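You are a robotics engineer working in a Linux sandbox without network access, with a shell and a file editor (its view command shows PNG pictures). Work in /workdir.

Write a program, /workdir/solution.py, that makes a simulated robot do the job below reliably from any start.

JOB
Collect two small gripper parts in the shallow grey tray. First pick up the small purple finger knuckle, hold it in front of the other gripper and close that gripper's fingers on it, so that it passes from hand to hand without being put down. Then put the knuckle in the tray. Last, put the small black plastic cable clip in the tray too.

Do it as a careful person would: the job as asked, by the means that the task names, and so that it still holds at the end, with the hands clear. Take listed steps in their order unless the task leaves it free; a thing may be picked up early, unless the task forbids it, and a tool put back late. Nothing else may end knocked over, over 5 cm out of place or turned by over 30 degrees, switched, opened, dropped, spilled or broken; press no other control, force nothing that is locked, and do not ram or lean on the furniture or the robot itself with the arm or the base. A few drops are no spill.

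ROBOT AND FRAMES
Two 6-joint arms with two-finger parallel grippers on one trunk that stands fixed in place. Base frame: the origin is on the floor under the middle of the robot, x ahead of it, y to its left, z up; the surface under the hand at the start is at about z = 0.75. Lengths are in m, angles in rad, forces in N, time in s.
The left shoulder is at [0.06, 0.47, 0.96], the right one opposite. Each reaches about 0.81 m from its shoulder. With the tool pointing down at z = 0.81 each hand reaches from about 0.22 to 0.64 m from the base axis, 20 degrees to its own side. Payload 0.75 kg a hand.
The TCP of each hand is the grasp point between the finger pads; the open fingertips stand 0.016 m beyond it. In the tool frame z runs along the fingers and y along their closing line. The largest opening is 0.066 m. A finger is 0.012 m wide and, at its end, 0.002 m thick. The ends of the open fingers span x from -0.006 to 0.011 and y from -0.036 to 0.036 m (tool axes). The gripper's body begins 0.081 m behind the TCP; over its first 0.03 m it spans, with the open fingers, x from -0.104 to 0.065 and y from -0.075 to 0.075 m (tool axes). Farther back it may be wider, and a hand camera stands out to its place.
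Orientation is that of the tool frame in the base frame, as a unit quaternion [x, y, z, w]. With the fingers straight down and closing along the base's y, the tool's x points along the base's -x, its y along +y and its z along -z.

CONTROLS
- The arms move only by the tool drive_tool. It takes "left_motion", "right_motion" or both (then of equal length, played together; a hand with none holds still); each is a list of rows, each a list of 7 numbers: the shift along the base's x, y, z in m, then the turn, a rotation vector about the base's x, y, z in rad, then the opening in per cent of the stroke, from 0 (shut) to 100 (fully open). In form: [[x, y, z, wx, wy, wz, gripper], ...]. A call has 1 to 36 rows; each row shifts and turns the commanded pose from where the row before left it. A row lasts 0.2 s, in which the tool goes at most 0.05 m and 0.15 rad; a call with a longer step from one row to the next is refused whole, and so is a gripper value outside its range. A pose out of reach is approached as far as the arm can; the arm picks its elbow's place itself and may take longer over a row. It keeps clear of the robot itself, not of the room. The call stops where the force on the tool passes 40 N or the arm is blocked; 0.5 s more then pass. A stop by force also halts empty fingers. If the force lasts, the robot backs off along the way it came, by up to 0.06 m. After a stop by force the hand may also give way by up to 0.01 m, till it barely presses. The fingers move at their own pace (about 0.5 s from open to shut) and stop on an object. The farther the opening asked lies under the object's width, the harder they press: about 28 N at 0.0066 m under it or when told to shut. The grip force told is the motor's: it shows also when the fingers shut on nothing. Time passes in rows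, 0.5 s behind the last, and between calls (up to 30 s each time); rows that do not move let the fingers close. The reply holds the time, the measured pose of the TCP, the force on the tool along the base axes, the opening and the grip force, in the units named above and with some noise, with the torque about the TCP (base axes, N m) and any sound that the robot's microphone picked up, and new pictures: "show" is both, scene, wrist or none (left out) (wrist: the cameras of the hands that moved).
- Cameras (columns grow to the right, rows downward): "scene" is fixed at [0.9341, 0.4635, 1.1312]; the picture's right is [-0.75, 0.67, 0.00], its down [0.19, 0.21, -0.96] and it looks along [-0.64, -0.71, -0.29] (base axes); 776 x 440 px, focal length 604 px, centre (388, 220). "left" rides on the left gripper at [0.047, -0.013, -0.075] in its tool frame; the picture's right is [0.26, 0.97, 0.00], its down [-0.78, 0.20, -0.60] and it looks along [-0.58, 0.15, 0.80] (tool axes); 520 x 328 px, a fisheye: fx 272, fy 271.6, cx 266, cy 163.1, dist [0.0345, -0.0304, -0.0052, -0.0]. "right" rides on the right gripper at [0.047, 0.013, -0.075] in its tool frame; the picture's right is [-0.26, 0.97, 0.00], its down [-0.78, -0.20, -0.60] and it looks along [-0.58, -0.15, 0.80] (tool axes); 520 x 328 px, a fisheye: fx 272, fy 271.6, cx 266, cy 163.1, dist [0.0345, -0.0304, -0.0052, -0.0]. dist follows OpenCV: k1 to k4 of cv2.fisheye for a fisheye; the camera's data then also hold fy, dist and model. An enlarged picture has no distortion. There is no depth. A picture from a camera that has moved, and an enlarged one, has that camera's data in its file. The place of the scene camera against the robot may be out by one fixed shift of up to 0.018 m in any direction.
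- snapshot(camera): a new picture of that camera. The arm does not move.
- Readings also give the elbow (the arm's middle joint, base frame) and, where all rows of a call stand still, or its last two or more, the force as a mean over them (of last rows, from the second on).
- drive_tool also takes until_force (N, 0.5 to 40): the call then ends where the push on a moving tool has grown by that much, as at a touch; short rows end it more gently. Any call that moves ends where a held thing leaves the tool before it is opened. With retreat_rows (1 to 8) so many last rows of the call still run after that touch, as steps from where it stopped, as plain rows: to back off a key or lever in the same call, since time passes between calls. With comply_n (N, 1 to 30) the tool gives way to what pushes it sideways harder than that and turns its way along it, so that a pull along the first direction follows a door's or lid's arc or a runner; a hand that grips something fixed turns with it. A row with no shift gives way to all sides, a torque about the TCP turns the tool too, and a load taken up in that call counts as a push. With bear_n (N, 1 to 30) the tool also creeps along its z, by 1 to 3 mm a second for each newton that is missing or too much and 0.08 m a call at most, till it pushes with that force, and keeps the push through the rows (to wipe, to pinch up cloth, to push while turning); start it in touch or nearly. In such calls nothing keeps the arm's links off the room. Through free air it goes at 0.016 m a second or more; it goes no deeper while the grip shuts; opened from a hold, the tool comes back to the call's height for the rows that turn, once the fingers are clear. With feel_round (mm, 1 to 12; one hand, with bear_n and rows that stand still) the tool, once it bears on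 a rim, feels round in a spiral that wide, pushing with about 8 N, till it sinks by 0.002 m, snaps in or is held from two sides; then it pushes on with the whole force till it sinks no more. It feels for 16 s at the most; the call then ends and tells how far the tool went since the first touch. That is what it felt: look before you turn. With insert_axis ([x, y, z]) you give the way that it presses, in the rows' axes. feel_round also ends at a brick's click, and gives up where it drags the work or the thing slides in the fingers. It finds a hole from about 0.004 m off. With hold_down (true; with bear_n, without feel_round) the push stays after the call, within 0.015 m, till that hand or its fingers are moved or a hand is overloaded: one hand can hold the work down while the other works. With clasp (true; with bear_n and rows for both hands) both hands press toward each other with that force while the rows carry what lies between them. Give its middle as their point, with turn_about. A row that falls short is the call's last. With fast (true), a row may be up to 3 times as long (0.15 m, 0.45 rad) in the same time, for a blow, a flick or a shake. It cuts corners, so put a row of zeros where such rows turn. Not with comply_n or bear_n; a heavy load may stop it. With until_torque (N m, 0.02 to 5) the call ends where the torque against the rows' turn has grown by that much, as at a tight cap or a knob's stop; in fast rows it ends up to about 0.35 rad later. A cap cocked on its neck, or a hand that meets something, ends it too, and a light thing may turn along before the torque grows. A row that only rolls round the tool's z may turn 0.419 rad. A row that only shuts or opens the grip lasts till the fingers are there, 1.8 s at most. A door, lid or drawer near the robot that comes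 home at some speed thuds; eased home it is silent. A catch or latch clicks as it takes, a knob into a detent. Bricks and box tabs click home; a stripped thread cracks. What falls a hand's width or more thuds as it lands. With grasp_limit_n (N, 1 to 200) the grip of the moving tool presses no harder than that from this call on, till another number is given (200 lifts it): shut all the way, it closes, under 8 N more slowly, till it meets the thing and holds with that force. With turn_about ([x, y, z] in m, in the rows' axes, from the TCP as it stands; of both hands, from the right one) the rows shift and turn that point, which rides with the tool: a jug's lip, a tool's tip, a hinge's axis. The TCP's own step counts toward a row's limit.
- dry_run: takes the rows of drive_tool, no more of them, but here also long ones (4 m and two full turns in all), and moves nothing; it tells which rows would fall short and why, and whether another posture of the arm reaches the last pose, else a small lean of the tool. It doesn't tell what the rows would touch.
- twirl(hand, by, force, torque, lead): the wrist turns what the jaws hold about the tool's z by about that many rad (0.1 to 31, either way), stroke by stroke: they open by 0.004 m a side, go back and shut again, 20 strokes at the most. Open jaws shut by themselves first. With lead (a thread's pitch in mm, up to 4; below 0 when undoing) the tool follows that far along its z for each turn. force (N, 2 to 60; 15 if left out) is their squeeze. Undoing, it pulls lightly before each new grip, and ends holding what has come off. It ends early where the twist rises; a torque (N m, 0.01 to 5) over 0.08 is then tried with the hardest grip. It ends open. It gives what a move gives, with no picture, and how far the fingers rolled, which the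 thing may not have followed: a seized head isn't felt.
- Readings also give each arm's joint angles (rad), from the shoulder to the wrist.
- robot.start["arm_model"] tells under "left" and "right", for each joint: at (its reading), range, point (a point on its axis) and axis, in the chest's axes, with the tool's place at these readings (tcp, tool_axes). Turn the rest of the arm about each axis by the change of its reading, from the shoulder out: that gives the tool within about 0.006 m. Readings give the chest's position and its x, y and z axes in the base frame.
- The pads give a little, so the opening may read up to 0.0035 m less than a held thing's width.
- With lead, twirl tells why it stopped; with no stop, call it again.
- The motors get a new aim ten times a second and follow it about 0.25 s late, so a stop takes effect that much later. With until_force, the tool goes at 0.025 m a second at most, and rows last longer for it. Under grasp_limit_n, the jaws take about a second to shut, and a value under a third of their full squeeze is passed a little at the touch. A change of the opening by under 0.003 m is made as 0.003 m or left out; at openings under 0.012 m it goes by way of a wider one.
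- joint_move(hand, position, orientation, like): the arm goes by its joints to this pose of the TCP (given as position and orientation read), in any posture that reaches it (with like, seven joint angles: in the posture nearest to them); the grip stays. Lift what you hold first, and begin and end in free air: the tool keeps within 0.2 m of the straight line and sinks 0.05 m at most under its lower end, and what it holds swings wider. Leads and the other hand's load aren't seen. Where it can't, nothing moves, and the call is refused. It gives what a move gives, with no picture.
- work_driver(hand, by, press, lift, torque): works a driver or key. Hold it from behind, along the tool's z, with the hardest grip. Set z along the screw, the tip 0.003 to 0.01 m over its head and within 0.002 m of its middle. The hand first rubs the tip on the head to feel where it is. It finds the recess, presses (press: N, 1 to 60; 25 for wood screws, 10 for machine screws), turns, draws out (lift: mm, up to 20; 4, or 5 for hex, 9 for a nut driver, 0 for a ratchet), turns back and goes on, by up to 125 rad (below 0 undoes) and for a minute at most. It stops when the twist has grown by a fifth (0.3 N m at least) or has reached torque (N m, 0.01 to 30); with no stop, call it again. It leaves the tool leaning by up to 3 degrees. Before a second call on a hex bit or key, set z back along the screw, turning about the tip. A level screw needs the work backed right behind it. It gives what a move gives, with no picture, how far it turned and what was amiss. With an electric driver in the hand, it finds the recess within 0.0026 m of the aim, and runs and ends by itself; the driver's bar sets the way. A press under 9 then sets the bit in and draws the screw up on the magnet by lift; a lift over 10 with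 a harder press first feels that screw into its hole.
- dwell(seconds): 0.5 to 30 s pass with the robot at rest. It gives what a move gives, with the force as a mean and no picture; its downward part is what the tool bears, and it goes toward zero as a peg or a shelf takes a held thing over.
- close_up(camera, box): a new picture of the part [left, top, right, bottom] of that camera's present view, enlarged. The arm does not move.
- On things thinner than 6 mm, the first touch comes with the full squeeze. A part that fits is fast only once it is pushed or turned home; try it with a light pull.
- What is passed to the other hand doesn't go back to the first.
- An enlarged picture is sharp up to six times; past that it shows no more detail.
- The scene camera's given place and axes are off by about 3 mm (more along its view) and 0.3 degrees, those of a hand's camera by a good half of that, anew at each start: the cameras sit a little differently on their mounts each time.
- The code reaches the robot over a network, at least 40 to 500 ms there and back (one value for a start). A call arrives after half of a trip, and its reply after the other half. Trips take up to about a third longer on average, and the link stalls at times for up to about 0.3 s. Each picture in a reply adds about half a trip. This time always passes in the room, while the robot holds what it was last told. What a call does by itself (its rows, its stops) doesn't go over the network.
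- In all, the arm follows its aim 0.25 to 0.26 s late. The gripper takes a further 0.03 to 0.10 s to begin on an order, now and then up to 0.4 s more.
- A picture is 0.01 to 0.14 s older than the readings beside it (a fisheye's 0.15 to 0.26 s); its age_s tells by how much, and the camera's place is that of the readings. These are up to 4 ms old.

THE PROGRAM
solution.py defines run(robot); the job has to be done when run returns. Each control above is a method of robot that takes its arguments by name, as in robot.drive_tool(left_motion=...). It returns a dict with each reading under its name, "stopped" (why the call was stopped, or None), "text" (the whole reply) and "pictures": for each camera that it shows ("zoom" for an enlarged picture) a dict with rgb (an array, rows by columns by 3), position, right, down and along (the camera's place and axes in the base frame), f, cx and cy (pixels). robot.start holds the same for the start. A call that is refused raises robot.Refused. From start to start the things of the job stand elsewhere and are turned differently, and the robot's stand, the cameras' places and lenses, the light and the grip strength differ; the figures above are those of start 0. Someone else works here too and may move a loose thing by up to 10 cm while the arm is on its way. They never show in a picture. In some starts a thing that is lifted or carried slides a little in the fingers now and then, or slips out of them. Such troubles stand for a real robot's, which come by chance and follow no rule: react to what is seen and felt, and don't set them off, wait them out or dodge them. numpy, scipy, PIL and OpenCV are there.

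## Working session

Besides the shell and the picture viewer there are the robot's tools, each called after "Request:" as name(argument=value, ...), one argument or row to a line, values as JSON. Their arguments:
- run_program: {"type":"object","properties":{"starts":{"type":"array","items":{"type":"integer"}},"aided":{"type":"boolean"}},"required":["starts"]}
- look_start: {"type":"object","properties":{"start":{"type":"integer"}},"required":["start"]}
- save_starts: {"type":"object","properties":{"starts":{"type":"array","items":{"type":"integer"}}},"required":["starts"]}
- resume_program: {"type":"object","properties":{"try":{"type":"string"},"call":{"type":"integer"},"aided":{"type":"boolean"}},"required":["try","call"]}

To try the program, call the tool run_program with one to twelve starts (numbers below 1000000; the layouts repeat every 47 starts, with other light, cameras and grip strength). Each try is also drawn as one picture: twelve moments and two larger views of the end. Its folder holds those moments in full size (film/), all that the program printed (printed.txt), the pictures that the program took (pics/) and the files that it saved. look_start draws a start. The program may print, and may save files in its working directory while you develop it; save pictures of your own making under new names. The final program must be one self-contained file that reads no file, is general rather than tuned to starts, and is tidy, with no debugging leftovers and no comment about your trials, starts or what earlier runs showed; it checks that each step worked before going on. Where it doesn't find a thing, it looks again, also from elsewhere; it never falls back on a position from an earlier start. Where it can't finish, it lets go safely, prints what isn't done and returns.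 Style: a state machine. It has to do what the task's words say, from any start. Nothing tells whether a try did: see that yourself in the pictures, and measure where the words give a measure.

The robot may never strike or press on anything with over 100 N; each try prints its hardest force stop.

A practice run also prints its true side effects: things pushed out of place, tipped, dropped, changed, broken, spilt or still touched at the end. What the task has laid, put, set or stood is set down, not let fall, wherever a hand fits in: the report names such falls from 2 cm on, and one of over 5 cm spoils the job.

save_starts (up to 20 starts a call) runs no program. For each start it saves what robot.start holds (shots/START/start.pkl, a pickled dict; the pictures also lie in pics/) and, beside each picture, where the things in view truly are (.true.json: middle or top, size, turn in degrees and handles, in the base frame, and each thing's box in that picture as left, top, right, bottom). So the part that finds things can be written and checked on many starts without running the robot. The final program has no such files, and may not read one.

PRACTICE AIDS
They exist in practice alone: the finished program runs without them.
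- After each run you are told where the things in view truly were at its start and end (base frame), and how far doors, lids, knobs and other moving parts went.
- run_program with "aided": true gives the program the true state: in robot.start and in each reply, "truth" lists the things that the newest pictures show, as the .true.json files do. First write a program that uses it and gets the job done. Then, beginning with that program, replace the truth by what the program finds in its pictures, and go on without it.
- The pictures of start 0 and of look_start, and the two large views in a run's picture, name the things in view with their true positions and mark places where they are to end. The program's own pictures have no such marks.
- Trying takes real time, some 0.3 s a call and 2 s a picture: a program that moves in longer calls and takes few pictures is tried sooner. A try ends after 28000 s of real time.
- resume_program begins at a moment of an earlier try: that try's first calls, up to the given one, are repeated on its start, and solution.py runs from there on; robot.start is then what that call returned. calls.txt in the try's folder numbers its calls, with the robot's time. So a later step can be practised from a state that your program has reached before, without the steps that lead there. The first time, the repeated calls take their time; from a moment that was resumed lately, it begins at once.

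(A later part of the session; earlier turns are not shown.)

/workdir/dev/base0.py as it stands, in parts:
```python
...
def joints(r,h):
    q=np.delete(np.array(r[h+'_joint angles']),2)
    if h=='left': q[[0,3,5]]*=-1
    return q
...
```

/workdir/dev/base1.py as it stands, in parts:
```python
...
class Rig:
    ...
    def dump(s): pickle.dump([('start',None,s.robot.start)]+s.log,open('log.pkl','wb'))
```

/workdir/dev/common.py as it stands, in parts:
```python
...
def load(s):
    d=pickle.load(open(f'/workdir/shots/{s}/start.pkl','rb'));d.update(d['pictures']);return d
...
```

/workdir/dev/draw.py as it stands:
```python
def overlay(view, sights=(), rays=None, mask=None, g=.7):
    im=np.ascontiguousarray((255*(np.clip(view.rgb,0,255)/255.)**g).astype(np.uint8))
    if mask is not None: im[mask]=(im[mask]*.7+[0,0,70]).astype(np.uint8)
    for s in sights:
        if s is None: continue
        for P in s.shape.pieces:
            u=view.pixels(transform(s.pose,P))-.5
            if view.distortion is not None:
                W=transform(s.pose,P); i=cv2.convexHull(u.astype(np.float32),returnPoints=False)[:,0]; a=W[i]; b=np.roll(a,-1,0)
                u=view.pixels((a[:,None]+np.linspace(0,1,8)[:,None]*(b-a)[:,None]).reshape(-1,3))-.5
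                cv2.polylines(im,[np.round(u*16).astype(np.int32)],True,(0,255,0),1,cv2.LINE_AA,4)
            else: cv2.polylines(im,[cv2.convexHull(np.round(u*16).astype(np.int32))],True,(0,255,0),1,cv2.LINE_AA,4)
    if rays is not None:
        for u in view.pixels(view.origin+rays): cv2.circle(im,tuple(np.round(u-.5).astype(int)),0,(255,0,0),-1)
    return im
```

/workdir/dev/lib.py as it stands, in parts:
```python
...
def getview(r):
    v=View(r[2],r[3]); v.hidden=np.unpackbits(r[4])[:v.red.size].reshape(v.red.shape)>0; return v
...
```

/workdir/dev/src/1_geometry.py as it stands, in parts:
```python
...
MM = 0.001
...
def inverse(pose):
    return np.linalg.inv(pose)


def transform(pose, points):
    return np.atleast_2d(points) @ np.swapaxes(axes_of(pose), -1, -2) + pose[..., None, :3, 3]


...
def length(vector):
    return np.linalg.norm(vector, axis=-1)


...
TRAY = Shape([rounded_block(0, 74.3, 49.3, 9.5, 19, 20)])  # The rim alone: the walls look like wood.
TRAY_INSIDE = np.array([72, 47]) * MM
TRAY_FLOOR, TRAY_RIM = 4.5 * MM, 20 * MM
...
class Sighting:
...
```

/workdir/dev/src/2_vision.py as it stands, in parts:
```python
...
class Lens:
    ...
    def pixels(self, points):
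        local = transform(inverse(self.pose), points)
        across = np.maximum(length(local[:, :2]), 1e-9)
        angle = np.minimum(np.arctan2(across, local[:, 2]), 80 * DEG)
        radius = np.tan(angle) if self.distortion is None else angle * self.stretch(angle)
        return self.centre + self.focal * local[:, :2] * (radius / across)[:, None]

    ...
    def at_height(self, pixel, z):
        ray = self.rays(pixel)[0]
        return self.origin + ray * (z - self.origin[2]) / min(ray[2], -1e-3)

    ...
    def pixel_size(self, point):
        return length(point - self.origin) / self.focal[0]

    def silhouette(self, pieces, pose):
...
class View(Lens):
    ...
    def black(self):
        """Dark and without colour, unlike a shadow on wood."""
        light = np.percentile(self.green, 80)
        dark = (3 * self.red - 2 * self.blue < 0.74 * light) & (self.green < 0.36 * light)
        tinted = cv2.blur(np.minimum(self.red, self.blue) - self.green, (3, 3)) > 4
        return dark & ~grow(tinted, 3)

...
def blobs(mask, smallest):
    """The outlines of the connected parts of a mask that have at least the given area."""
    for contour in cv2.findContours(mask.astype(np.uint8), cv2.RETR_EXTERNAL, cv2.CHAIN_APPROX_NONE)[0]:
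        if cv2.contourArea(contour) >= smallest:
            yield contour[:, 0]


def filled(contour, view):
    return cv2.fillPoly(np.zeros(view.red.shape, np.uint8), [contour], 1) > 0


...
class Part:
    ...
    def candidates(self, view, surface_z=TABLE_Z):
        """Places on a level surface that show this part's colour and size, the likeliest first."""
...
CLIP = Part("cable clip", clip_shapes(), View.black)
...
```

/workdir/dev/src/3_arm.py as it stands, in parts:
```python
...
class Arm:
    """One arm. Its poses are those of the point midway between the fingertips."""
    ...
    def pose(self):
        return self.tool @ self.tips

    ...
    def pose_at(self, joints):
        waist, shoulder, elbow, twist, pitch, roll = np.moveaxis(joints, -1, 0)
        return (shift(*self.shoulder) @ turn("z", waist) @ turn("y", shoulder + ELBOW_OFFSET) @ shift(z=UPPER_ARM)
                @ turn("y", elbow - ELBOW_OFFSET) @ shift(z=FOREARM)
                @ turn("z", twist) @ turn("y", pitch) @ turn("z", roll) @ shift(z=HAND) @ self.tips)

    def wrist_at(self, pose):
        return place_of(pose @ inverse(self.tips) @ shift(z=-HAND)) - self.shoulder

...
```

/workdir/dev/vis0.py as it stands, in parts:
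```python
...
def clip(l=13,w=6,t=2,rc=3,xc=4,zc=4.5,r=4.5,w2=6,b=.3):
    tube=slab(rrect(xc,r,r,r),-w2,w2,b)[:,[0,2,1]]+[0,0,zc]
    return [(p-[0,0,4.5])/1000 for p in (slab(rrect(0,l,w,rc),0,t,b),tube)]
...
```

```bash
cd /workdir/dev && cat tail.py lib.py show.py summ.py build.py ed.py; ls /workdir/runs | tail -30
```

```text
# ================================================================== development logging
import pickle, time as _time, traceback
@@DRAW@@
_LOG=open('log.txt','w'); _IMS=[]; _REC=[]; _JOB=[None]
np.set_printoptions(precision=1,suppress=True,linewidth=200)
def _log(*a):
    t=_JOB[0].arms['left'].readings['time_s'] if _JOB[0] else 0
    print('%5.1f'%t,*a,file=_LOG,flush=True)
def _show(view,s,label,mask=None):
    im=overlay(view,[s],mask=mask); k=260/im.shape[0]; im=cv2.resize(im,None,fx=k,fy=k,interpolation=cv2.INTER_AREA)
    if im.shape[1]>260 and view.focal[0]>1000: o=(im.shape[1]-260)//2; im=im[:,o:o+260]
    im=np.ascontiguousarray(im); cv2.putText(im,'%d %s %s'%(len(_IMS),label,'%.2f'%s.match if s else 'NONE'),(3,13),0,.42,(0,255,255),1); _IMS.append(im)
def _desc(s):
    if not s: return 'NONE'
    return 'm%.2f %s tilt %.0f yaw %.0f sh%.0f'%(s.match,s.middle*1000,np.degrees(np.arccos(np.clip(s.pose[2,2],-1,1))),np.degrees(np.arctan2(s.pose[1,0],s.pose[0,0])),s.shape.size[1]*1000)
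def _wrap_vis(owner,name,vi):
    f=getattr(owner,name) if owner else globals()[name]
    def g(*a,**k):
        t0=_time.process_time(); s=f(*a,**k); view=a[vi]
        _log('  see',len(_IMS),name,a[0].name if owner else '',_desc(s),'(%.1fs)'%(_time.process_time()-t0)); _show(view,s,name[:9])
        _REC.append((name,a[0].name if owner else None,view.src,view.gain,np.packbits(view.hidden),[(x.pose,[round(v,4) for v in x.shape.size]) if isinstance(x,Sighting) else x for x in a[vi+1:]],s and s.pose))
        return s
    if owner: setattr(owner,name,g)
    else: globals()[name]=g
_vi=View.__init__
def _vinit(self,picture,gain): _vi(self,picture,gain); self.src=picture; self.gain=gain
View.__init__=_vinit
_wrap_vis(Part,'recognise',1); _wrap_vis(Part,'follow',1); _wrap_vis(None,'recognise_tray',0); _wrap_vis(None,'find_fingers',0)
def _wrap_arm(name):
    f=getattr(Arm,name)
    def g(self,goal,*a,**k):
        n=self.calls=0
        try: f(self,goal,*a,**k)
        finally:
            if name=='grip': _log(' ',self.side,'grip %.0f -> %.1f'%(goal*1000,self.width*1000))
            else: _log(' ',self.side,name,place_of(goal)*1000,'tilt %.0f'%np.degrees(np.arccos(-goal[2,2])),'err',(place_of(self.pose)-place_of(goal))*1000,'%.1fdeg'%np.degrees(length(turn_between(goal,self.pose))),'n',self.calls,'F',np.array(self.readings[self.side+'_ft_force']))
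    setattr(Arm,name,g)
for _n in('move','travel','grip'): _wrap_arm(_n)
_play=Arm.play
def _p(self,steps):
    self.calls=getattr(self,'calls',0)+1
    try: _play(self,steps)
    except Setback:
        _log('  STOP',self.readings['stopped'],'|',self.readings['text'][:300].replace('\n',' ')); raise
    finally:
        for l in self.readings['text'].split('\n'):
            if 'sound' in l or 'heard' in l: _log('  SOUND',l)
Arm.play=_p
_JD=[]; _follow=Arm.follow
def _f(self,path,pace):
    try: _follow(self,path,pace)
    finally: _JD.append((self.side,path,pace,self.joints_at(self.pose),place_of(self.pose),self.readings[self.side+'_ft_force'],self.readings['stopped']))
Arm.follow=_f
def _wrap_state(name):
    f=getattr(Job,name)
    def g(self,*a,**k):
        _log('STATE' if not a else ' DO',name,*[getattr(x,'side',getattr(x,'name','')) for x in a])
        try: r=f(self,*a,**k)
        except Exception as e: _log('!!',name,e); raise
        if name in('check_hold','take') and a[0].held: _log('   held',a[0].held.middle*1000,'x',a[0].held.pose[:3,0]*100,r)
        if name=='lies_in_tray': _log('   ',r,{k:v*1000 for k,v in self.stored.items()})
        if name=='survey': _log('   tips',[place_of(a.tips)*1000 for a in self.arms.values()])
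        return r
    setattr(Job,name,g)
for _n in [s.value for s in State if s is not State.DONE]+['check_hold','take','lies_in_tray','put_back']: _wrap_state(_n)
_FAULTS=set()
def _drop(arm,tag):
    if tag in _FAULTS and arm.held:
        _FAULTS.discard(tag); _log('  FAULT',tag,place_of(arm.pose)*1000); print('practice drop',tag)
        arm.readings.update(arm.robot.drive_tool(**{arm.side+'_motion':[[0.]*6+[45.]]*3+[[0.]*6+[0.]]*5}))
_ch=Job.check_hold
def _ch2(self,arm,part):
    r=_ch(self,arm,part)
    if self.state is State.HAND_OVER and arm.pose[2,3]<0.83: _drop(arm,'A')
    if self.state is State.PLACE_KNUCKLE: _drop(arm,'D')
    if self.state is State.PLACE_CLIP: _drop(arm,'E')
    return r
Job.check_hold=_ch2
_tk=Job.take
def _tk2(self,arm,*a):
    if self.state is State.HAND_OVER: _drop(self.giver,'B')
    return _tk(self,arm,*a)
Job.take=_tk2
_pl=Job.place
def _pl2(self,arm,part):
    if part is KNUCKLE: _drop(arm,'C')
    return _pl(self,arm,part)
Job.place=_pl2
_sd=Job.set_down
def _sd2(self,arm,pose):
    if self.state is State.PLACE_CLIP: _drop(arm,'F')
    if self.state is State.PLACE_KNUCKLE: _drop(arm,'G')
    return _sd(self,arm,pose)
Job.set_down=_sd2
_pk=Job.pick; _TUMBLE={}
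def _pk2(self,arm,part,*a):
    _pk(self,arm,part,*a)
    if _TUMBLE.get(part.name,0)>0:
        _TUMBLE[part.name]-=1; ang=_RNG.choice([-1,1])*_RNG.uniform(50,80)*DEG; ax=_RNG.choice(['x','x','y'])
        goals=[shift(z=0.02+h)@arm.pose@turn(ax,s*ang*k) for k in (1,.8,.6,.4) for s in (1,-1) for h in (0,0.02)]
        goal=next((g for g in goals if arm.strain(g)<3),goals[-1])
        arm.travel(goal); _FAULTS.add('T'); _drop(arm,'T'); arm.grip(0.)
Job.pick=_pk2
_ft=Job.follow_tray
def _ft2(self,arm,e):
    if 'H' in _FAULTS and self.state is State.PLACE_CLIP: raise Setback('practice: tray hidden')
    return _ft(self,arm,e)
Job.follow_tray=_ft2
def run(robot):
    global _RNG
    if 'truth' in robot.start:
        k=int(abs(robot.start['left_position'][0])*1e4); _RNG=np.random.default_rng(k)
        _TUMBLE.update({'knuckle':1,'cable clip':3}); _FAULTS.update(['','H',''][k%3])
    job=_JOB[0]=Job(robot)
    try: job.run()
    except Exception: traceback.print_exc(); print(traceback.format_exc()[-600:])
    finally:
        rows=[[]]
        for im in _IMS:
            if sum(i.shape[1] for i in rows[-1])+im.shape[1]>1820: rows.append([])
            rows[-1].append(im)
        rows=[np.hstack(r+[np.zeros((260,1820-sum(i.shape[1] for i in r),3),np.uint8)]) for r in rows if r]
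        for i in range(0,len(rows),5): cv2.imwrite('sheet%d.jpg'%(i//5),np.vstack(rows[i:i+5])[...,::-1])
        pickle.dump(_REC,open('rec.pkl','wb')); pickle.dump(_JD,open('joints.pkl','wb'))
import glob,pickle,sys,re
from common import *
exec(''.join(open(f).read() for f in sorted(glob.glob('/workdir/dev/src/*.py')))); exec(open('/workdir/dev/draw.py').read())
np.set_printoptions(precision=1,suppress=True,linewidth=200)
PARTS={p.name:p for p in (KNUCKLE,CLIP)}
def getview(r):
    v=View(r[2],r[3]); v.hidden=np.unpackbits(r[4])[:v.red.size].reshape(v.red.shape)>0; return v
def sighting(part,a): return Sighting(min(part.shapes,key=lambda s:length(s.size-a[1])),a[0])
def holds(pattern):
    for f in sorted(glob.glob(f'/workdir/runs/{pattern}/log.txt')):
        L=open(f).read().split('\n'); R=pickle.load(open(f.replace('log.txt','rec.pkl'),'rb'))
        for l,n in zip(L,L[1:]):
            if 'DO check_hold' in l and ' see ' in n: i=int(n.split()[2]); yield f.split('/')[3][9:]+':%d'%i,R[i]
def crop(im,n=250):
    k=n/im.shape[0]; im=cv2.resize(im,None,fx=k,fy=k,interpolation=cv2.INTER_AREA); o=max((im.shape[1]-n)//2,0); return im[:,o:o+n]
from lib import *
# usage: show.py out run:idx run:idx-idx ...
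ims=[]
for a in sys.argv[2:]:
    r,idx=a.split(':'); R=pickle.load(open(f'/workdir/runs/{r}/rec.pkl','rb'))
    ii=[]
    for t in idx.split(','):
        ii+=list(range(int(t.split('-')[0]),int(t.split('-')[-1])+1))
    for i in ii:
        v=getview(R[i]); im=np.clip(v.rgb,0,255).astype(np.uint8)
        im=np.ascontiguousarray(crop(gamma(im) if False else im,260)); cv2.putText(im,'%s:%d %s'%(r[9:],i,'ok' if R[i][6] is not None else 'NONE'),(3,13),0,.45,(0,255,255),1); ims.append(im)
while len(ims)%6: ims.append(np.zeros_like(ims[0]))
cv2.imwrite(f'/workdir/view/{sys.argv[1]}.jpg',np.vstack([np.hstack(ims[i:i+6]) for i in range(0,len(ims),6)])[...,::-1])
import sys,glob,re
for f in sorted(glob.glob(f'/workdir/runs/{sys.argv[1]}*/log.txt')):
    L=open(f).read().split('\n'); out=[]; last=''
    for i,l in enumerate(L):
        if ' see ' in l: last=l
        if 'STATE' in l: state=l.split()[-1]
        if '  held' in l:
            m=re.search(r'held (\[.*?\]) x (\[.*?\]) (\S+)',l); r=m.group(3)
            if r=='None': out.append(f'\n   {state}: '+m.group(1))
            else: out.append(' > %s %s %s'%(m.group(1),'%.1f'%(float(r)*1000),re.search(r'm[01]\.\d+|NONE',last).group(0)))
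        if re.search(r'  (True|False) \{',l) and state!='check': out.append(' |'+re.sub(r"array|[{}()']|knuckle:|cable clip:",'',l[10:]))
        if 'SOUND' in l or 'STOP' in l or ('!!' in l and 'STATE' in L[i+1]): out.append('\n   ### '+l[:160])
    none=sum(1 for l in L if 'NONE' in l)
    print(f.split('/')[3],L[-2][:5],'s, NONE',none,re.sub(r'(?<=[\[\d.]) +',' ',''.join(out[:int(sys.argv[2]) if len(sys.argv)>2 else 30])))
import glob,sys
core=''.join(open(f).read() for f in sorted(glob.glob('/workdir/dev/src/*.py')))
if 'final' not in sys.argv: core+=open('/workdir/dev/tail.py').read().replace('@@DRAW@@',open('/workdir/dev/draw.py').read())
compile(core,'solution.py','exec'); open('/workdir/solution.py','w').write(core); print(core.count('\n'),'lines')
def edit(p,*pairs):
    s=open(p).read()
    for a,b in pairs:
        if isinstance(a,tuple):
            i=s.index(a[0]); j=s.index(a[1],i); s=s[:i]+b+s[j:]
        else:
            assert s.count(a)==1,(p,a,s.count(a)); s=s.replace(a,b)
    open(p,'w').write(s)
010_start61
010_start62
010_start63
010_start64
010_start67
010_start68
011_start100
011_start101
011_start102
011_start104
011_start117
011_start118
011_start119
011_start121
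011_start122
011_start95
011_start96
011_start99
012_start29
012_start32
012_start33
012_start35
012_start36
012_start37
013_start38
013_start39
013_start40
013_start41
013_start44
013_start45
```

```bash
cd /workdir/dev && grep -n -B6 -A1 -E "  (True|False) \{" ../runs/013_start38/log.txt | tail -60; cat ../runs/013_start45/log.txt | tail -50
```

```text
66- 93.6   right grip 27 -> 26.9
67- 96.0   right move [ 522.6 -189.9  800.9] tilt 15 err [ 0.9  0.5 -2. ] 0.2deg n 1 F [ 8.7  4.7 -0.7]
68- 98.2   right grip 66 -> 65.8
69- 98.2  DO lies_in_tray knuckle
70-100.7   right travel [ 501.9 -226.7  909.5] tilt 0 err [2.2 1.3 3. ] 0.3deg n 1 F [ 0.8  0.9 -0.4]
71-100.7   see 18 recognise_tray  m0.95 [ 543.4 -197.5  766.2] tilt 2 yaw 151 sh99 (0.1s)
72:100.7     True {'knuckle': array([ 23.1, -10.7,   9.7])}
73-100.7 STATE pick_clip
--
106-143.8   right move [334.6 -78.7 837.8] tilt 62 err [-1.7  0.9 -1.9] 0.6deg n 1 F [ 2.7  3.5 -5.6]
107-145.2   right grip 66 -> 65.9
108-145.2 STATE pick_clip
109-145.2  DO lies_in_tray cable clip
110-151.2   right travel [ 509.5 -215.9  879.5] tilt 0 err [-1.6  0.4 -5.6] 1.2deg n 1 F [ 0.2  0.2 -1.1]
111-151.2   see 26 recognise_tray  m0.88 [ 543.6 -198.8  766.4] tilt 2 yaw 151 sh99 (0.1s)
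112:151.2     True {'knuckle': array([ 23.1, -10.7,   9.7]), 'cable clip': array([-71.7, -44. ,  11.9])}
113-151.2 STATE check
114-151.2  DO lies_in_tray knuckle
115-153.2   right travel [ 500.5 -222.3  909.5] tilt 0 err [2.5 0.7 1.9] 0.5deg n 1 F [11.4  6.7  2.2]
116-153.2   see 27 recognise_tray  m0.95 [ 543.8 -197.1  766.3] tilt 2 yaw 151 sh99 (0.1s)
117:153.2     True {'cable clip': array([-71.7, -44. ,  11.9]), 'knuckle': array([ 23.1, -10.8,   9.7])}
118-153.2  DO lies_in_tray cable clip
119-153.2   see 28 recognise_tray  m0.95 [ 543.4 -197.3  766.2] tilt 2 yaw 151 sh99 (0.1s)
120:153.2     True {'knuckle': array([ 23.1, -10.8,   9.7]), 'cable clip': array([ 21.9, -46.8,   9.3])}
121-158.5   right move [ 300. -330.  980.] tilt 0 err [-0.3 -1.   0.6] 0.3deg n 1 F [-1.2 -0.2 -1.5]
219.9   see 33 follow cable clip m0.86 [309.2 -60.6 761.3] tilt 6 yaw 35 sh12 (0.0s)
222.3   right grip 15 -> 15.1
224.1   right grip 0 -> 11.5
224.1    held [ 4.6  0.2 -2.8] x [-99.8  -3.    5.6] None
226.9   right move [312.6 -57.6 798.5] tilt 5 err [-0.1 -0.1 -1.7] 0.3deg n 1 F [ 5.3  6.4 -1.9]
230.9   right travel [312.5 -57.7 816.8] tilt 49 err [ 0.8 -1.2 -0.6] 1.6deg n 1 F [ -4.1 -13.2  -0.8]
230.9   FAULT T [313.3 -58.9 816.1]
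235.6   STOP None | time_s: 235.6 left_position: [0.3045, 0.3281, 0.992] left_orientation: [0.261, 0.965, -0.003, 0.004] left_ft_force: [-0.3, -0.7, 0.0] left_mean force: [0.3, -0.38, -0.25] left_wrist_torque: [0.0, 0.01, 0.01] left_gripper_width: 0.0659 left_finger_force: 0.0 left_joint angles: [0.524, -0.229, 0.0, 2.
235.6   right grip 0 -> 0.0
235.6 !! pick_clip the part has slipped from the right hand
235.6 STATE recover
237.5   right grip 28 -> 28.1
240.1   right move [292.4 -25.7 851.2] tilt 49 err [ 1.2 -1.  -5.8] 0.8deg n 1 F [ -2.1 -13.   -3.2]
241.9   right grip 66 -> 65.9
241.9 STATE pick_clip
241.9  DO lies_in_tray cable clip
243.5   STOP stopped in row 3 (right hand): the force on the tool passed its limit at 40 N (the readings are from after the stop); the commanded pose is now the measured one | time_s: 243.5 left_position: [0.3045, 0.3281, 0.992] left_orientation: [0.261, 0.965, -0.003, 0.004] left_ft_force: [0.4, -0.5, -0.5] left_wrist_torque: [-0.04, -0.01, 0.0] left_gripper_width: 0.0659 left_finger_force: 0.1 left_joint angles: [0.524, -0.229, 0.0, 2.047, 0.003, 1.314, -0.005] left_elb
243.5   right travel [ 506.  -158.8  879.5] tilt 0 err [-207.3  132.1  -30.1] 47.6deg n 1 F [ -8.1 -35.9   1.2]
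243.5 !! lies_in_tray the right arm was stopped: stopped in row 3 (right hand): the force on the tool passed its limit at 40 N (the readings are from after the stop); the commanded pose is now the measured one
243.5 !! pick_clip the right arm was stopped: stopped in row 3 (right hand): the force on the tool passed its limit at 40 N (the readings are from after the stop); the commanded pose is now the measured one
243.5 STATE recover
243.5 STATE pick_clip
243.5  DO lies_in_tray cable clip
245.2   STOP stopped in row 3 (right hand): the force on the tool passed its limit at 40 N (the readings are from after the stop); the commanded pose is now the measured one | time_s: 245.2 left_position: [0.3045, 0.3281, 0.992] left_orientation: [0.261, 0.965, -0.003, 0.004] left_ft_force: [0.6, -0.6, -0.2] left_wrist_torque: [0.01, -0.02, 0.0] left_gripper_width: 0.0659 left_finger_force: 0.0 left_joint angles: [0.524, -0.229, 0.0, 2.047, 0.003, 1.314, -0.005] left_elbo
245.2   right travel [ 497.4 -164.8  909.5] tilt 0 err [-187.3  133.1  -62.3] 45.5deg n 1 F [-10.8 -34.5   1.6]
245.2 !! lies_in_tray the right arm was stopped: stopped in row 3 (right hand): the force on the tool passed its limit at 40 N (the readings are from after the stop); the commanded pose is now the measured one
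245.2 !! pick_clip the right arm was stopped: stopped in row 3 (right hand): the force on the tool passed its limit at 40 N (the readings are from after the stop); the commanded pose is now the measured one
245.2 STATE recover
245.2 STATE pick_clip
245.2  DO lies_in_tray cable clip
246.8   STOP stopped in row 4 (right hand): the force on the tool passed its limit at 40 N (the readings are from after the stop); the commanded pose is now the measured one | time_s: 246.8 left_position: [0.3045, 0.3281, 0.992] left_orientation: [0.261, 0.965, -0.003, 0.004] left_ft_force: [0.7, -0.5, 0.1] left_wrist_torque: [-0.01, 0.0, 0.03] left_gripper_width: 0.0659 left_finger_force: 0.1 left_joint angles: [0.524, -0.229, 0.0, 2.047, 0.003, 1.314, -0.005] left_elbow
246.8   right travel [ 488.8 -170.8  939.5] tilt 0 err [-163.   132.   -90.1] 41.9deg n 1 F [-12.3 -33.9   0.3]
246.8 !! lies_in_tray the right arm was stopped: stopped in row 4 (right hand): the force on the tool passed its limit at 40 N (the readings are from after the stop); the commanded pose is now the measured one
246.8 !! pick_clip the right arm was stopped: stopped in row 4 (right hand): the force on the tool passed its limit at 40 N (the readings are from after the stop); the commanded pose is now the measured one
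246.8 STATE recover
246.8 STATE pick_clip
246.8  DO lies_in_tray cable clip
248.4   STOP stopped in row 4 (right hand): the force on the tool passed its limit at 40 N (the readings are from after the stop); the commanded pose is now the measured one | time_s: 248.4 left_position: [0.3045, 0.3281, 0.992] left_orientation: [0.261, 0.965, -0.003, 0.004] left_ft_force: [-0.4, -0.4, -0.5] left_wrist_torque: [0.0, -0.01, 0.03] left_gripper_width: 0.0659 left_finger_force: 0.0 left_joint angles: [0.524, -0.229, 0.0, 2.047, 0.003, 1.314, -0.005] left_elb
248.4   right travel [ 506.  -158.8  879.5] tilt 0 err [-166.2  113.8  -34.4] 39.2deg n 1 F [-14.5 -32.8   0.8]
248.4 !! lies_in_tray the right arm was stopped: stopped in row 4 (right hand): the force on the tool passed its limit at 40 N (the readings are from after the stop); the commanded pose is now the measured one
248.4 !! pick_clip the right arm was stopped: stopped in row 4 (right hand): the force on the tool passed its limit at 40 N (the readings are from after the stop); the commanded pose is now the measured one
248.4 STATE recover
248.4 STATE pick_clip
248.4  DO lies_in_tray cable clip
250.1   STOP stopped in row 4 (right hand): the force on the tool passed its limit at 40 N (the readings are from after the stop); the commanded pose is now the measured one | time_s: 250.1 left_position: [0.3045, 0.3281, 0.992] left_orientation: [0.261, 0.965, -0.003, 0.004] left_ft_force: [-0.6, 0.2, -0.3] left_wrist_torque: [0.0, 0.0, 0.0] left_gripper_width: 0.0659 left_finger_force: 0.2 left_joint angles: [0.524, -0.229, 0.0, 2.047, 0.003, 1.314, -0.005] left_elbow: 
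250.1   right travel [ 497.4 -164.8  909.5] tilt 0 err [-140.6  111.9  -63.3] 35.4deg n 1 F [-15.5 -30.2   1.1]
250.1 !! lies_in_tray the right arm was stopped: stopped in row 4 (right hand): the force on the tool passed its limit at 40 N (the readings are from after the stop); the commanded pose is now the measured one
250.1 !! pick_clip the right arm was stopped: stopped in row 4 (right hand): the force on the tool passed its limit at 40 N (the readings are from after the stop); the commanded pose is now the measured one
250.1 STATE give_up
254.5   right travel [ 300. -330.  980.] tilt 0 err [0.1 4.  1.9] 0.7deg n 1 F [7.3 4.6 3.3]
```

```bash
cd /workdir/dev && cat t14.py; cat > t15.py <<'E'
from lib import *
np.set_printoptions(precision=3)
class R: pass
for run in ('013_start45','013_start38'):
  J=pickle.load(open(f'/workdir/runs/{run}/joints.pkl','rb'))
  for i,(side,path,pace,q,p,F,st) in enumerate(J):
    if st or (i+1<len(J) and J[i+1][6]):
        a=Arm(None,side,{})
        print(run,side,'start',path[0],'stretch %.3f'%length(a.wrist_at(a.pose_at(path[0]))),'max %.3f'%length(a.wrist_at(a.pose_at(path))).max(),'\n    now',q,'%.3f'%length(a.wrist_at(a.pose_at(q))),F,bool(st),'\n   end',path[-1])
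E
python t15.py
```

```text
from lib import *
D=[]
for f in sorted(glob.glob('/workdir/runs/01*/joints.pkl')):
    for side,path,pace,j,p,F,st in pickle.load(open(f,'rb')):
        b=j[2]-ELBOW_OFFSET; s=np.sqrt(UPPER_ARM**2+FOREARM**2+2*UPPER_ARM*FOREARM*np.cos(b))
        D.append((s,length(np.array(F)),f.split('/')[3]))
S=np.array([d[0] for d in D]);F=np.array([d[1] for d in D])
for lo,hi in [(0,.45),(.45,.5),(.5,.54),(.54,.56),(.56,.565),(.565,.57),(.57,.575),(.575,.58),(.58,.585),(.585,.61)]:
    m=(S>=lo)&(S<hi)
    if m.any(): print(lo,hi,m.sum(),np.percentile(F[m],[50,90,100]))
print(sorted([(round(d[1]),round(d[0],3),d[2]) for d in D])[-12:])
013_start45 right start [ 1.279  1.042  0.869 -0.651  1.791  0.654] stretch 0.572 max 0.597 
    now [ 1.328  1.162  0.541 -0.678  1.992  0.547] 0.597 [-2.1, -13.0, -3.2] False 
   end [ 1.329  1.148  0.542 -0.672  1.995  0.552]
013_start45 right start [ 1.328  1.162  0.537 -0.677  1.993  0.546] stretch 0.597 max 0.597 
    now [ 1.312  1.145  0.544 -0.655  1.98   0.528] 0.597 [-8.1, -35.9, 1.2] True 
   end [ 0.608  0.764  0.944  0.     1.433 -0.001]
013_start45 right start [ 1.312  1.145  0.544 -0.655  1.98   0.528] stretch 0.597 max 0.597 
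    now [ 1.279  1.122  0.576 -0.62   1.948  0.502] 0.595 [-10.8, -34.5, 1.6] True 
   end [ 0.608  0.698  0.963  0.     1.48  -0.001]
013_start45 right start [ 1.279  1.122  0.576 -0.62   1.948  0.502] stretch 0.595 max 0.595 
    now [ 1.228  1.092  0.597 -0.564  1.92   0.456] 0.594 [-12.3, -33.9, 0.3] True 
   end [ 0.608  0.64   0.967  0.     1.535 -0.001]
013_start45 right start [ 1.228  1.092  0.597 -0.564  1.92   0.456] stretch 0.594 max 0.594 
    now [ 1.186  1.071  0.631 -0.523  1.876  0.426] 0.592 [-14.5, -32.8, 0.8] True 
   end [ 0.608  0.764  0.944  0.     1.433 -0.001]
013_start45 right start [ 1.186  1.071  0.631 -0.523  1.876  0.426] stretch 0.592 max 0.592 
    now [ 1.131  1.042  0.654 -0.468  1.839  0.382] 0.590 [-15.5, -30.2, 1.1] True 
   end [ 0.608  0.698  0.963  0.     1.48  -0.001]
013_start38 left start [-0.837  0.958  0.895  0.256  1.097 -1.511] stretch 0.569 max 0.606 
    now [-0.854  1.186  0.301  0.3    1.901 -1.433] 0.605 [-17.6, 20.6, 4.8] False 
   end [-0.854  1.267  0.196  0.301  1.955 -1.42 ]
013_start38 left start [-0.854  1.186  0.301  0.3    1.901 -1.433] stretch 0.605 max 0.606 
    now [-0.855  1.19   0.353  0.299  1.881 -1.446] 0.604 [11.0, -13.6, -0.3] True 
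   end [-0.854  1.267  0.196  0.301  1.955 -1.42 ]
```

```bash
cd /workdir/dev && cat > t16.py <<'E'
from lib import *
ims=[]
for run,i in (('013_start38',26),('013_start38',28)):
    R=pickle.load(open(f'/workdir/runs/{run}/rec.pkl','rb')); v=getview(R[i])
    im=np.clip(v.rgb,0,255).astype(np.uint8).copy(); m=v.black()&~v.hidden
    im2=im.copy(); im2[m]=(255,0,0)
    ims.append(np.hstack([im,im2]))
cv2.imwrite('/workdir/view/a.jpg',cv2.resize(np.vstack(ims),None,fx=1.5,fy=1.5)[...,::-1])
E
python t16.py
```

```text
(no output)
```

View /workdir/view/a.jpg

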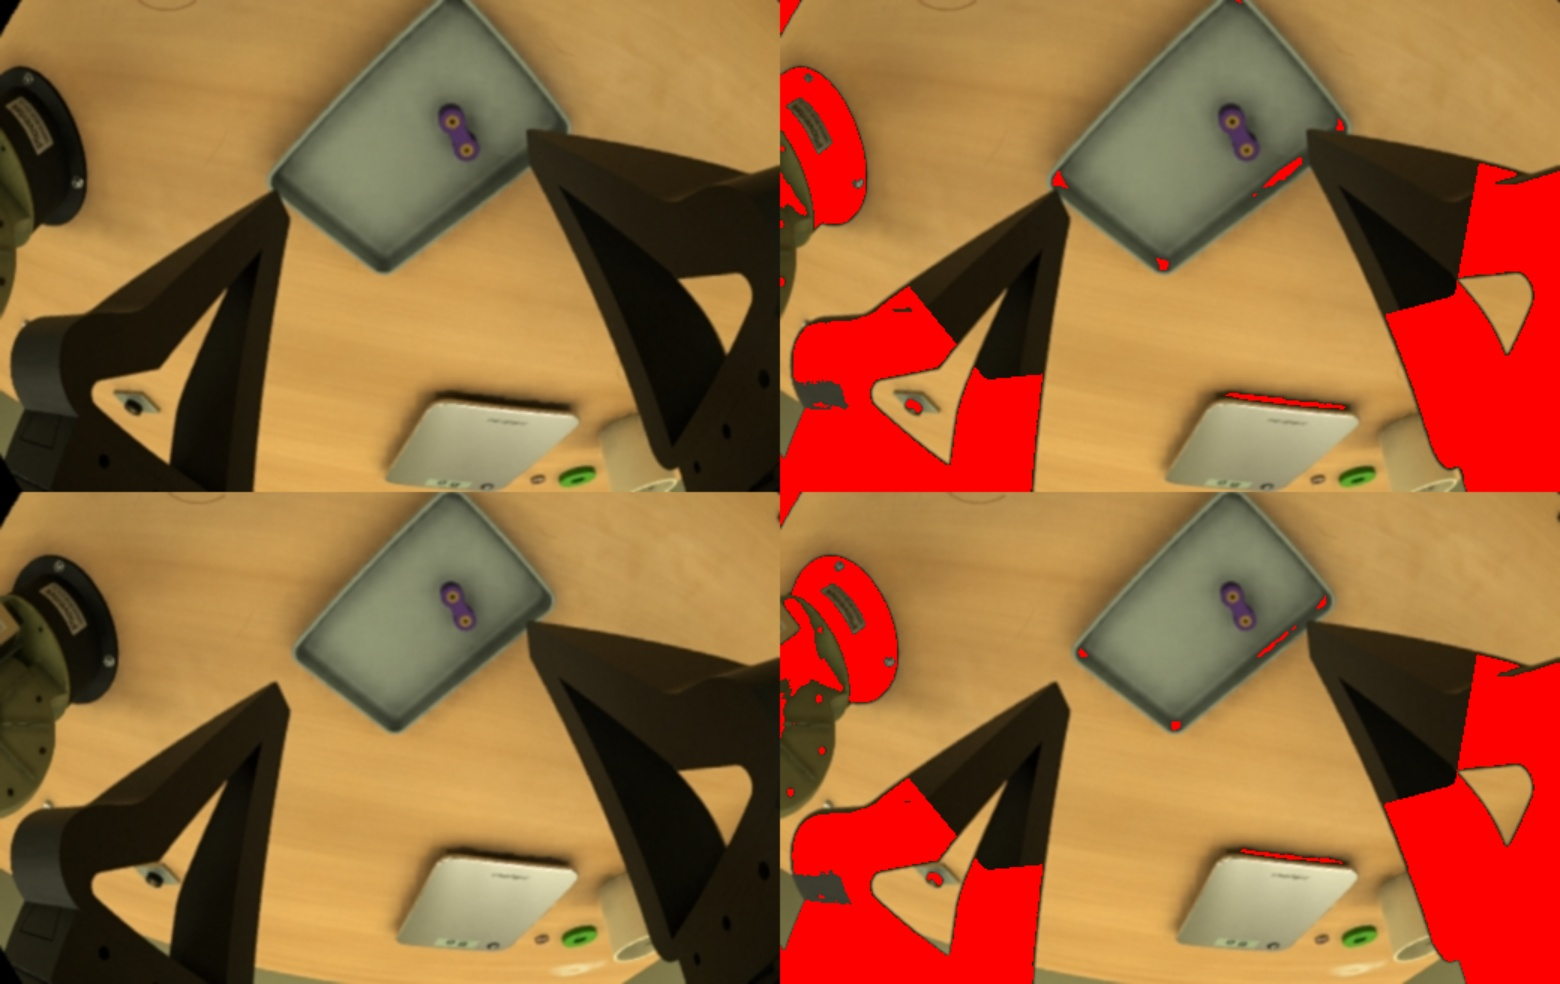

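```bash
cd /workdir/dev && cat > t17.py <<'E'
from lib import *
out=[]
for f in sorted(glob.glob('/workdir/runs/01*/log.txt')+glob.glob('/workdir/runs/009*/log.txt')):
    L=open(f).read().split('\n'); R=pickle.load(open(f.replace('log.txt','rec.pkl'),'rb'))
    for i,r in enumerate(R):
        if r[0]!='recognise_tray' or r[6] is None: continue
        v=getview(r); tray=Sighting(TRAY,r[6])
        inside=v.silhouette(TRAY.pieces,tray.pose)&~v.hidden
        floor=np.median(v.green[inside]); px=v.pixel_size(tray.middle)
        for c in blobs(v.black()&~v.hidden,4):
            p=v.at_height(c.mean(0),tray.pose[2,3]+TRAY_FLOOR+6*MM); s=transform(inverse(tray.pose),p)[0]
            if not np.all(abs(s[:2])<TRAY_INSIDE): continue
            b=filled(c,v); th=cv2.distanceTransform(b.astype(np.uint8),cv2.DIST_L2,3).max()*px*2/MM
            ok=any(length(p-q)<2e-3 for q in CLIP.candidates(v,tray.pose[2,3]+TRAY_FLOOR))
            out.append((f.split('/')[3],i,'scene' if v.distortion is None else 'hand',ok,s[0]/MM,s[1]/MM,b.sum()*(px/MM)**2,th,np.median(v.green[b])/floor,np.percentile(v.green[b],15)/floor,floor,np.min(TRAY_INSIDE-abs(s[:2]))/MM))
pickle.dump(out,open('blobs.pkl','wb'))
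import matplotlib; matplotlib.use('Agg'); import matplotlib.pyplot as plt
E
python t17.py 2>&1 | tail -2; python - <<'E'
import pickle,numpy as np
o=pickle.load(open('/workdir/dev/blobs.pkl','rb'))
o=[x for x in o if x[3]]
print(len(o))
for name,sel in (('inner',lambda x:x[-1]>=12),('edge',lambda x:x[-1]<12)):
  for cam in('hand','scene'):
    a=np.array([x[6:] for x in o if sel(x) and x[2]==cam])
    if len(a): print(name,cam,len(a)); print(np.round(np.percentile(a,[0,5,50,95,100],axis=0),2))
print()
for x in sorted([x for x in o if x[-1]<12],key=lambda x:x[9])[:25]: print(x[:3],np.round(x[4:],2))
print()
for x in sorted([x for x in o if x[-1]>=12],key=lambda x:-x[9])[:12]: print(x[:3],np.round(x[4:],2))
E
```

```text
    ^^^^^^^^^^^^^^^^^
ModuleNotFoundError: No module named 'matplotlib'
354
inner hand 115
[[8.0520e+01 1.0960e+01 6.0000e-02 2.0000e-02 9.8620e+01 1.2780e+01]
 [1.4185e+02 1.1000e+01 9.0000e-02 4.0000e-02 1.0611e+02 1.8880e+01]
 [2.5335e+02 1.2460e+01 2.5000e-01 1.8000e-01 1.1557e+02 3.9000e+01]
 [4.2716e+02 1.6110e+01 3.1000e-01 2.4000e-01 1.3265e+02 4.5850e+01]
 [5.7827e+02 1.8830e+01 3.1000e-01 2.7000e-01 1.4084e+02 4.6580e+01]]
inner scene 7
[[9.4480e+01 8.4000e+00 2.0000e-01 7.0000e-02 9.7000e+01 2.2410e+01]
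 [1.0181e+02 8.7400e+00 2.1000e-01 8.0000e-02 1.0045e+02 2.4490e+01]
 [1.8732e+02 1.1090e+01 2.4000e-01 1.3000e-01 1.1047e+02 3.6000e+01]
 [2.3546e+02 1.2710e+01 2.6000e-01 1.4000e-01 1.1132e+02 4.1680e+01]
 [2.3552e+02 1.2710e+01 2.7000e-01 1.4000e-01 1.1132e+02 4.1690e+01]]
edge hand 231
[[2.1680e+01 2.5800e+00 5.0000e-02 2.0000e-02 9.4920e+01 1.0000e-02]
 [3.1230e+01 3.9900e+00 3.2000e-01 2.5000e-01 1.0654e+02 2.3000e-01]
 [5.8660e+01 6.0500e+00 4.2000e-01 3.8000e-01 1.1856e+02 1.9700e+00]
 [2.8209e+02 1.2310e+01 4.6000e-01 4.3000e-01 1.3723e+02 6.6900e+00]
 [4.4870e+02 1.8780e+01 5.0000e-01 4.8000e-01 1.4791e+02 1.0980e+01]]
edge scene 1
[[ 43.25   4.44   0.45   0.43 111.03   0.77]
 [ 43.25   4.44   0.45   0.43 111.03   0.77]
 [ 43.25   4.44   0.45   0.43 111.03   0.77]
 [ 43.25   4.44   0.45   0.43 111.03   0.77]
 [ 43.25   4.44   0.45   0.43 111.03   0.77]]

('010_start61', 26, 'hand') [ 2.136e+01 -4.415e+01  4.487e+02  1.675e+01  5.000e-02  2.000e-02
  1.041e+02  2.850e+00]
('012_start35', 51, 'hand') [-1.517e+01 -3.750e+01  4.377e+02  1.878e+01  8.000e-02  2.000e-02
  1.080e+02  9.500e+00]
('011_start117', 25, 'hand') [-6.5300e+00 -4.4020e+01  3.4277e+02  1.2150e+01  9.0000e-02  3.0000e-02
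  1.2607e+02  2.9800e+00]
('012_start35', 38, 'hand') [ 4.2800e+00 -3.8190e+01  4.0713e+02  1.4030e+01  1.3000e-01  8.0000e-02
  1.0696e+02  8.8100e+00]
('012_start33', 45, 'hand') [ 1.1820e+01 -4.3460e+01  3.4209e+02  1.3820e+01  1.2000e-01  1.0000e-01
  1.2830e+02  3.5400e+00]
('012_start33', 44, 'hand') [ 1.5320e+01 -3.9270e+01  3.4616e+02  1.3710e+01  1.3000e-01  1.0000e-01
  1.3751e+02  7.7300e+00]
('012_start32', 66, 'hand') [ 3.8300e+01 -3.6020e+01  4.0867e+02  1.2470e+01  1.6000e-01  1.1000e-01
  1.2640e+02  1.0980e+01]
('012_start29', 47, 'hand') [-6.4620e+01 -2.4540e+01  2.0860e+02  1.2930e+01  2.3000e-01  2.0000e-01
  1.3065e+02  7.3800e+00]
('012_start29', 172, 'hand') [-6.4590e+01 -2.4600e+01  2.2214e+02  1.3600e+01  2.4000e-01  2.0000e-01
  1.1404e+02  7.4100e+00]
('012_start29', 171, 'hand') [-6.4450e+01 -2.4500e+01  2.2691e+02  1.3640e+01  2.4000e-01  2.1000e-01
  1.1954e+02  7.5500e+00]
('012_start29', 173, 'hand') [-64.54 -24.55 215.53  14.15   0.25   0.22 128.93   7.46]
('012_start29', 39, 'hand') [ 67.82  38.14 151.68  10.05   0.31   0.24 141.92   4.18]
('012_start29', 38, 'hand') [ 69.07  34.95 199.03  10.2    0.32   0.26 126.23   2.93]
('009_start73', 15, 'hand') [-63.96 -44.87 117.07   9.72   0.35   0.26 123.78   2.13]
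('011_start118', 23, 'hand') [-64.16 -45.85 121.82   9.8    0.37   0.27 123.6    1.15]
('013_start38', 16, 'hand') [ 5.5790e+01 -4.6980e+01  3.1374e+02  1.2580e+01  3.4000e-01  2.9000e-01
  1.2238e+02  2.0000e-02]
('011_start100', 15, 'hand') [ 61.87 -41.72 183.18  10.66   0.32   0.29 139.38   5.28]
('012_start32', 66, 'hand') [-69.86 -35.59 165.84   9.35   0.41   0.3  126.4    2.14]
('013_start44', 21, 'hand') [ 69.47  28.29 257.23  10.62   0.36   0.3  106.74   2.53]
('011_start101', 18, 'hand') [ 5.2100e+01 -4.5550e+01  3.3377e+02  9.8200e+00  3.9000e-01  3.0000e-01
  1.3856e+02  1.4500e+00]
('011_start100', 23, 'hand') [ 54.18 -44.7  282.62  10.75   0.37   0.31 119.66   2.3 ]
('013_start44', 31, 'hand') [ 71.37  27.5  290.52   9.8    0.39   0.31 124.71   0.63]
('012_start33', 28, 'hand') [-66.85 -37.51 127.19   9.44   0.39   0.32 121.01   5.15]
('011_start122', 25, 'hand') [ 71.65  29.13 203.51   8.65   0.38   0.32 112.27   0.35]
('012_start33', 29, 'hand') [-65.58 -39.3  120.47   9.49   0.39   0.33 117.27   6.42]

('009_start77', 33, 'hand') [-33.79   0.83  80.52  12.47   0.31   0.27 109.02  38.21]
('009_start77', 31, 'hand') [-33.91   0.83  80.55  13.07   0.31   0.27 115.54  38.09]
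('009_start77', 25, 'hand') [-33.61   0.89  84.    13.66   0.31   0.27 112.34  38.39]
('009_start65', 31, 'hand') [-1.7140e+01  1.1100e+00  2.6438e+02  1.1940e+01  3.0000e-01  2.4000e-01
  1.2566e+02  4.5890e+01]
('009_start66', 39, 'hand') [-36.72  -1.29  86.08  11.1    0.31   0.24 117.16  35.28]
('009_start51', 26, 'hand') [2.1520e+01 4.2000e-01 2.6081e+02 1.2480e+01 3.1000e-01 2.4000e-01
 1.0558e+02 4.6580e+01]
('009_start65', 33, 'hand') [-1.7060e+01  1.1500e+00  2.6549e+02  1.1950e+01  2.9000e-01  2.4000e-01
  1.1341e+02  4.5850e+01]
('009_start51', 30, 'hand') [2.1510e+01 4.8000e-01 2.6153e+02 1.2480e+01 3.0000e-01 2.4000e-01
 1.0773e+02 4.6520e+01]
('009_start51', 28, 'hand') [2.1490e+01 5.9000e-01 2.6225e+02 1.2670e+01 3.1000e-01 2.3000e-01
 1.0634e+02 4.6410e+01]
('009_start65', 29, 'hand') [-1.6930e+01  1.0600e+00  2.6737e+02  1.1940e+01  2.9000e-01  2.3000e-01
  1.0932e+02  4.5940e+01]
('009_start66', 37, 'hand') [-36.68  -1.42  85.45  11.1    0.3    0.23 107.86  35.32]
('009_start66', 33, 'hand') [-36.62  -1.59  84.96  11.1    0.3    0.23 104.67  35.38]
```

```bash
cd /workdir/dev && cat > t18.py <<'E'
from lib import *
o=[x for x in pickle.load(open('blobs.pkl','rb')) if x[3]]
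sel=sorted([x for x in o if x[-1]<12],key=lambda x:x[9])[:20]+sorted([x for x in o if x[-1]>=12],key=lambda x:-x[9])[:24:3]
ims=[]
for x in sel:
    r=pickle.load(open(f'/workdir/runs/{x[0]}/rec.pkl','rb'))[x[1]]; v=getview(r)
    p=transform(r[6],[x[4]*MM,x[5]*MM,0.0105]); px=v.pixels(p)[0]
    im=cv2.getRectSubPix(np.clip(v.rgb*1.4,0,255).astype(np.uint8),(80,80),tuple(map(float,px))); im=cv2.resize(im,(240,240),interpolation=cv2.INTER_CUBIC)
    cv2.putText(im,'%s:%d %.2f w%.0f'%(x[0][:3]+x[0][9:],x[1],x[9],x[-1]),(3,13),0,.45,(0,255,255),1); cv2.circle(im,(120,120),2,(255,0,0),-1); ims.append(im)
cv2.imwrite('/workdir/view/a.jpg',np.vstack([np.hstack(ims[i:i+7]) for i in range(0,len(ims),7)])[...,::-1])
E
python t18.py
```

```text
(no output)
```

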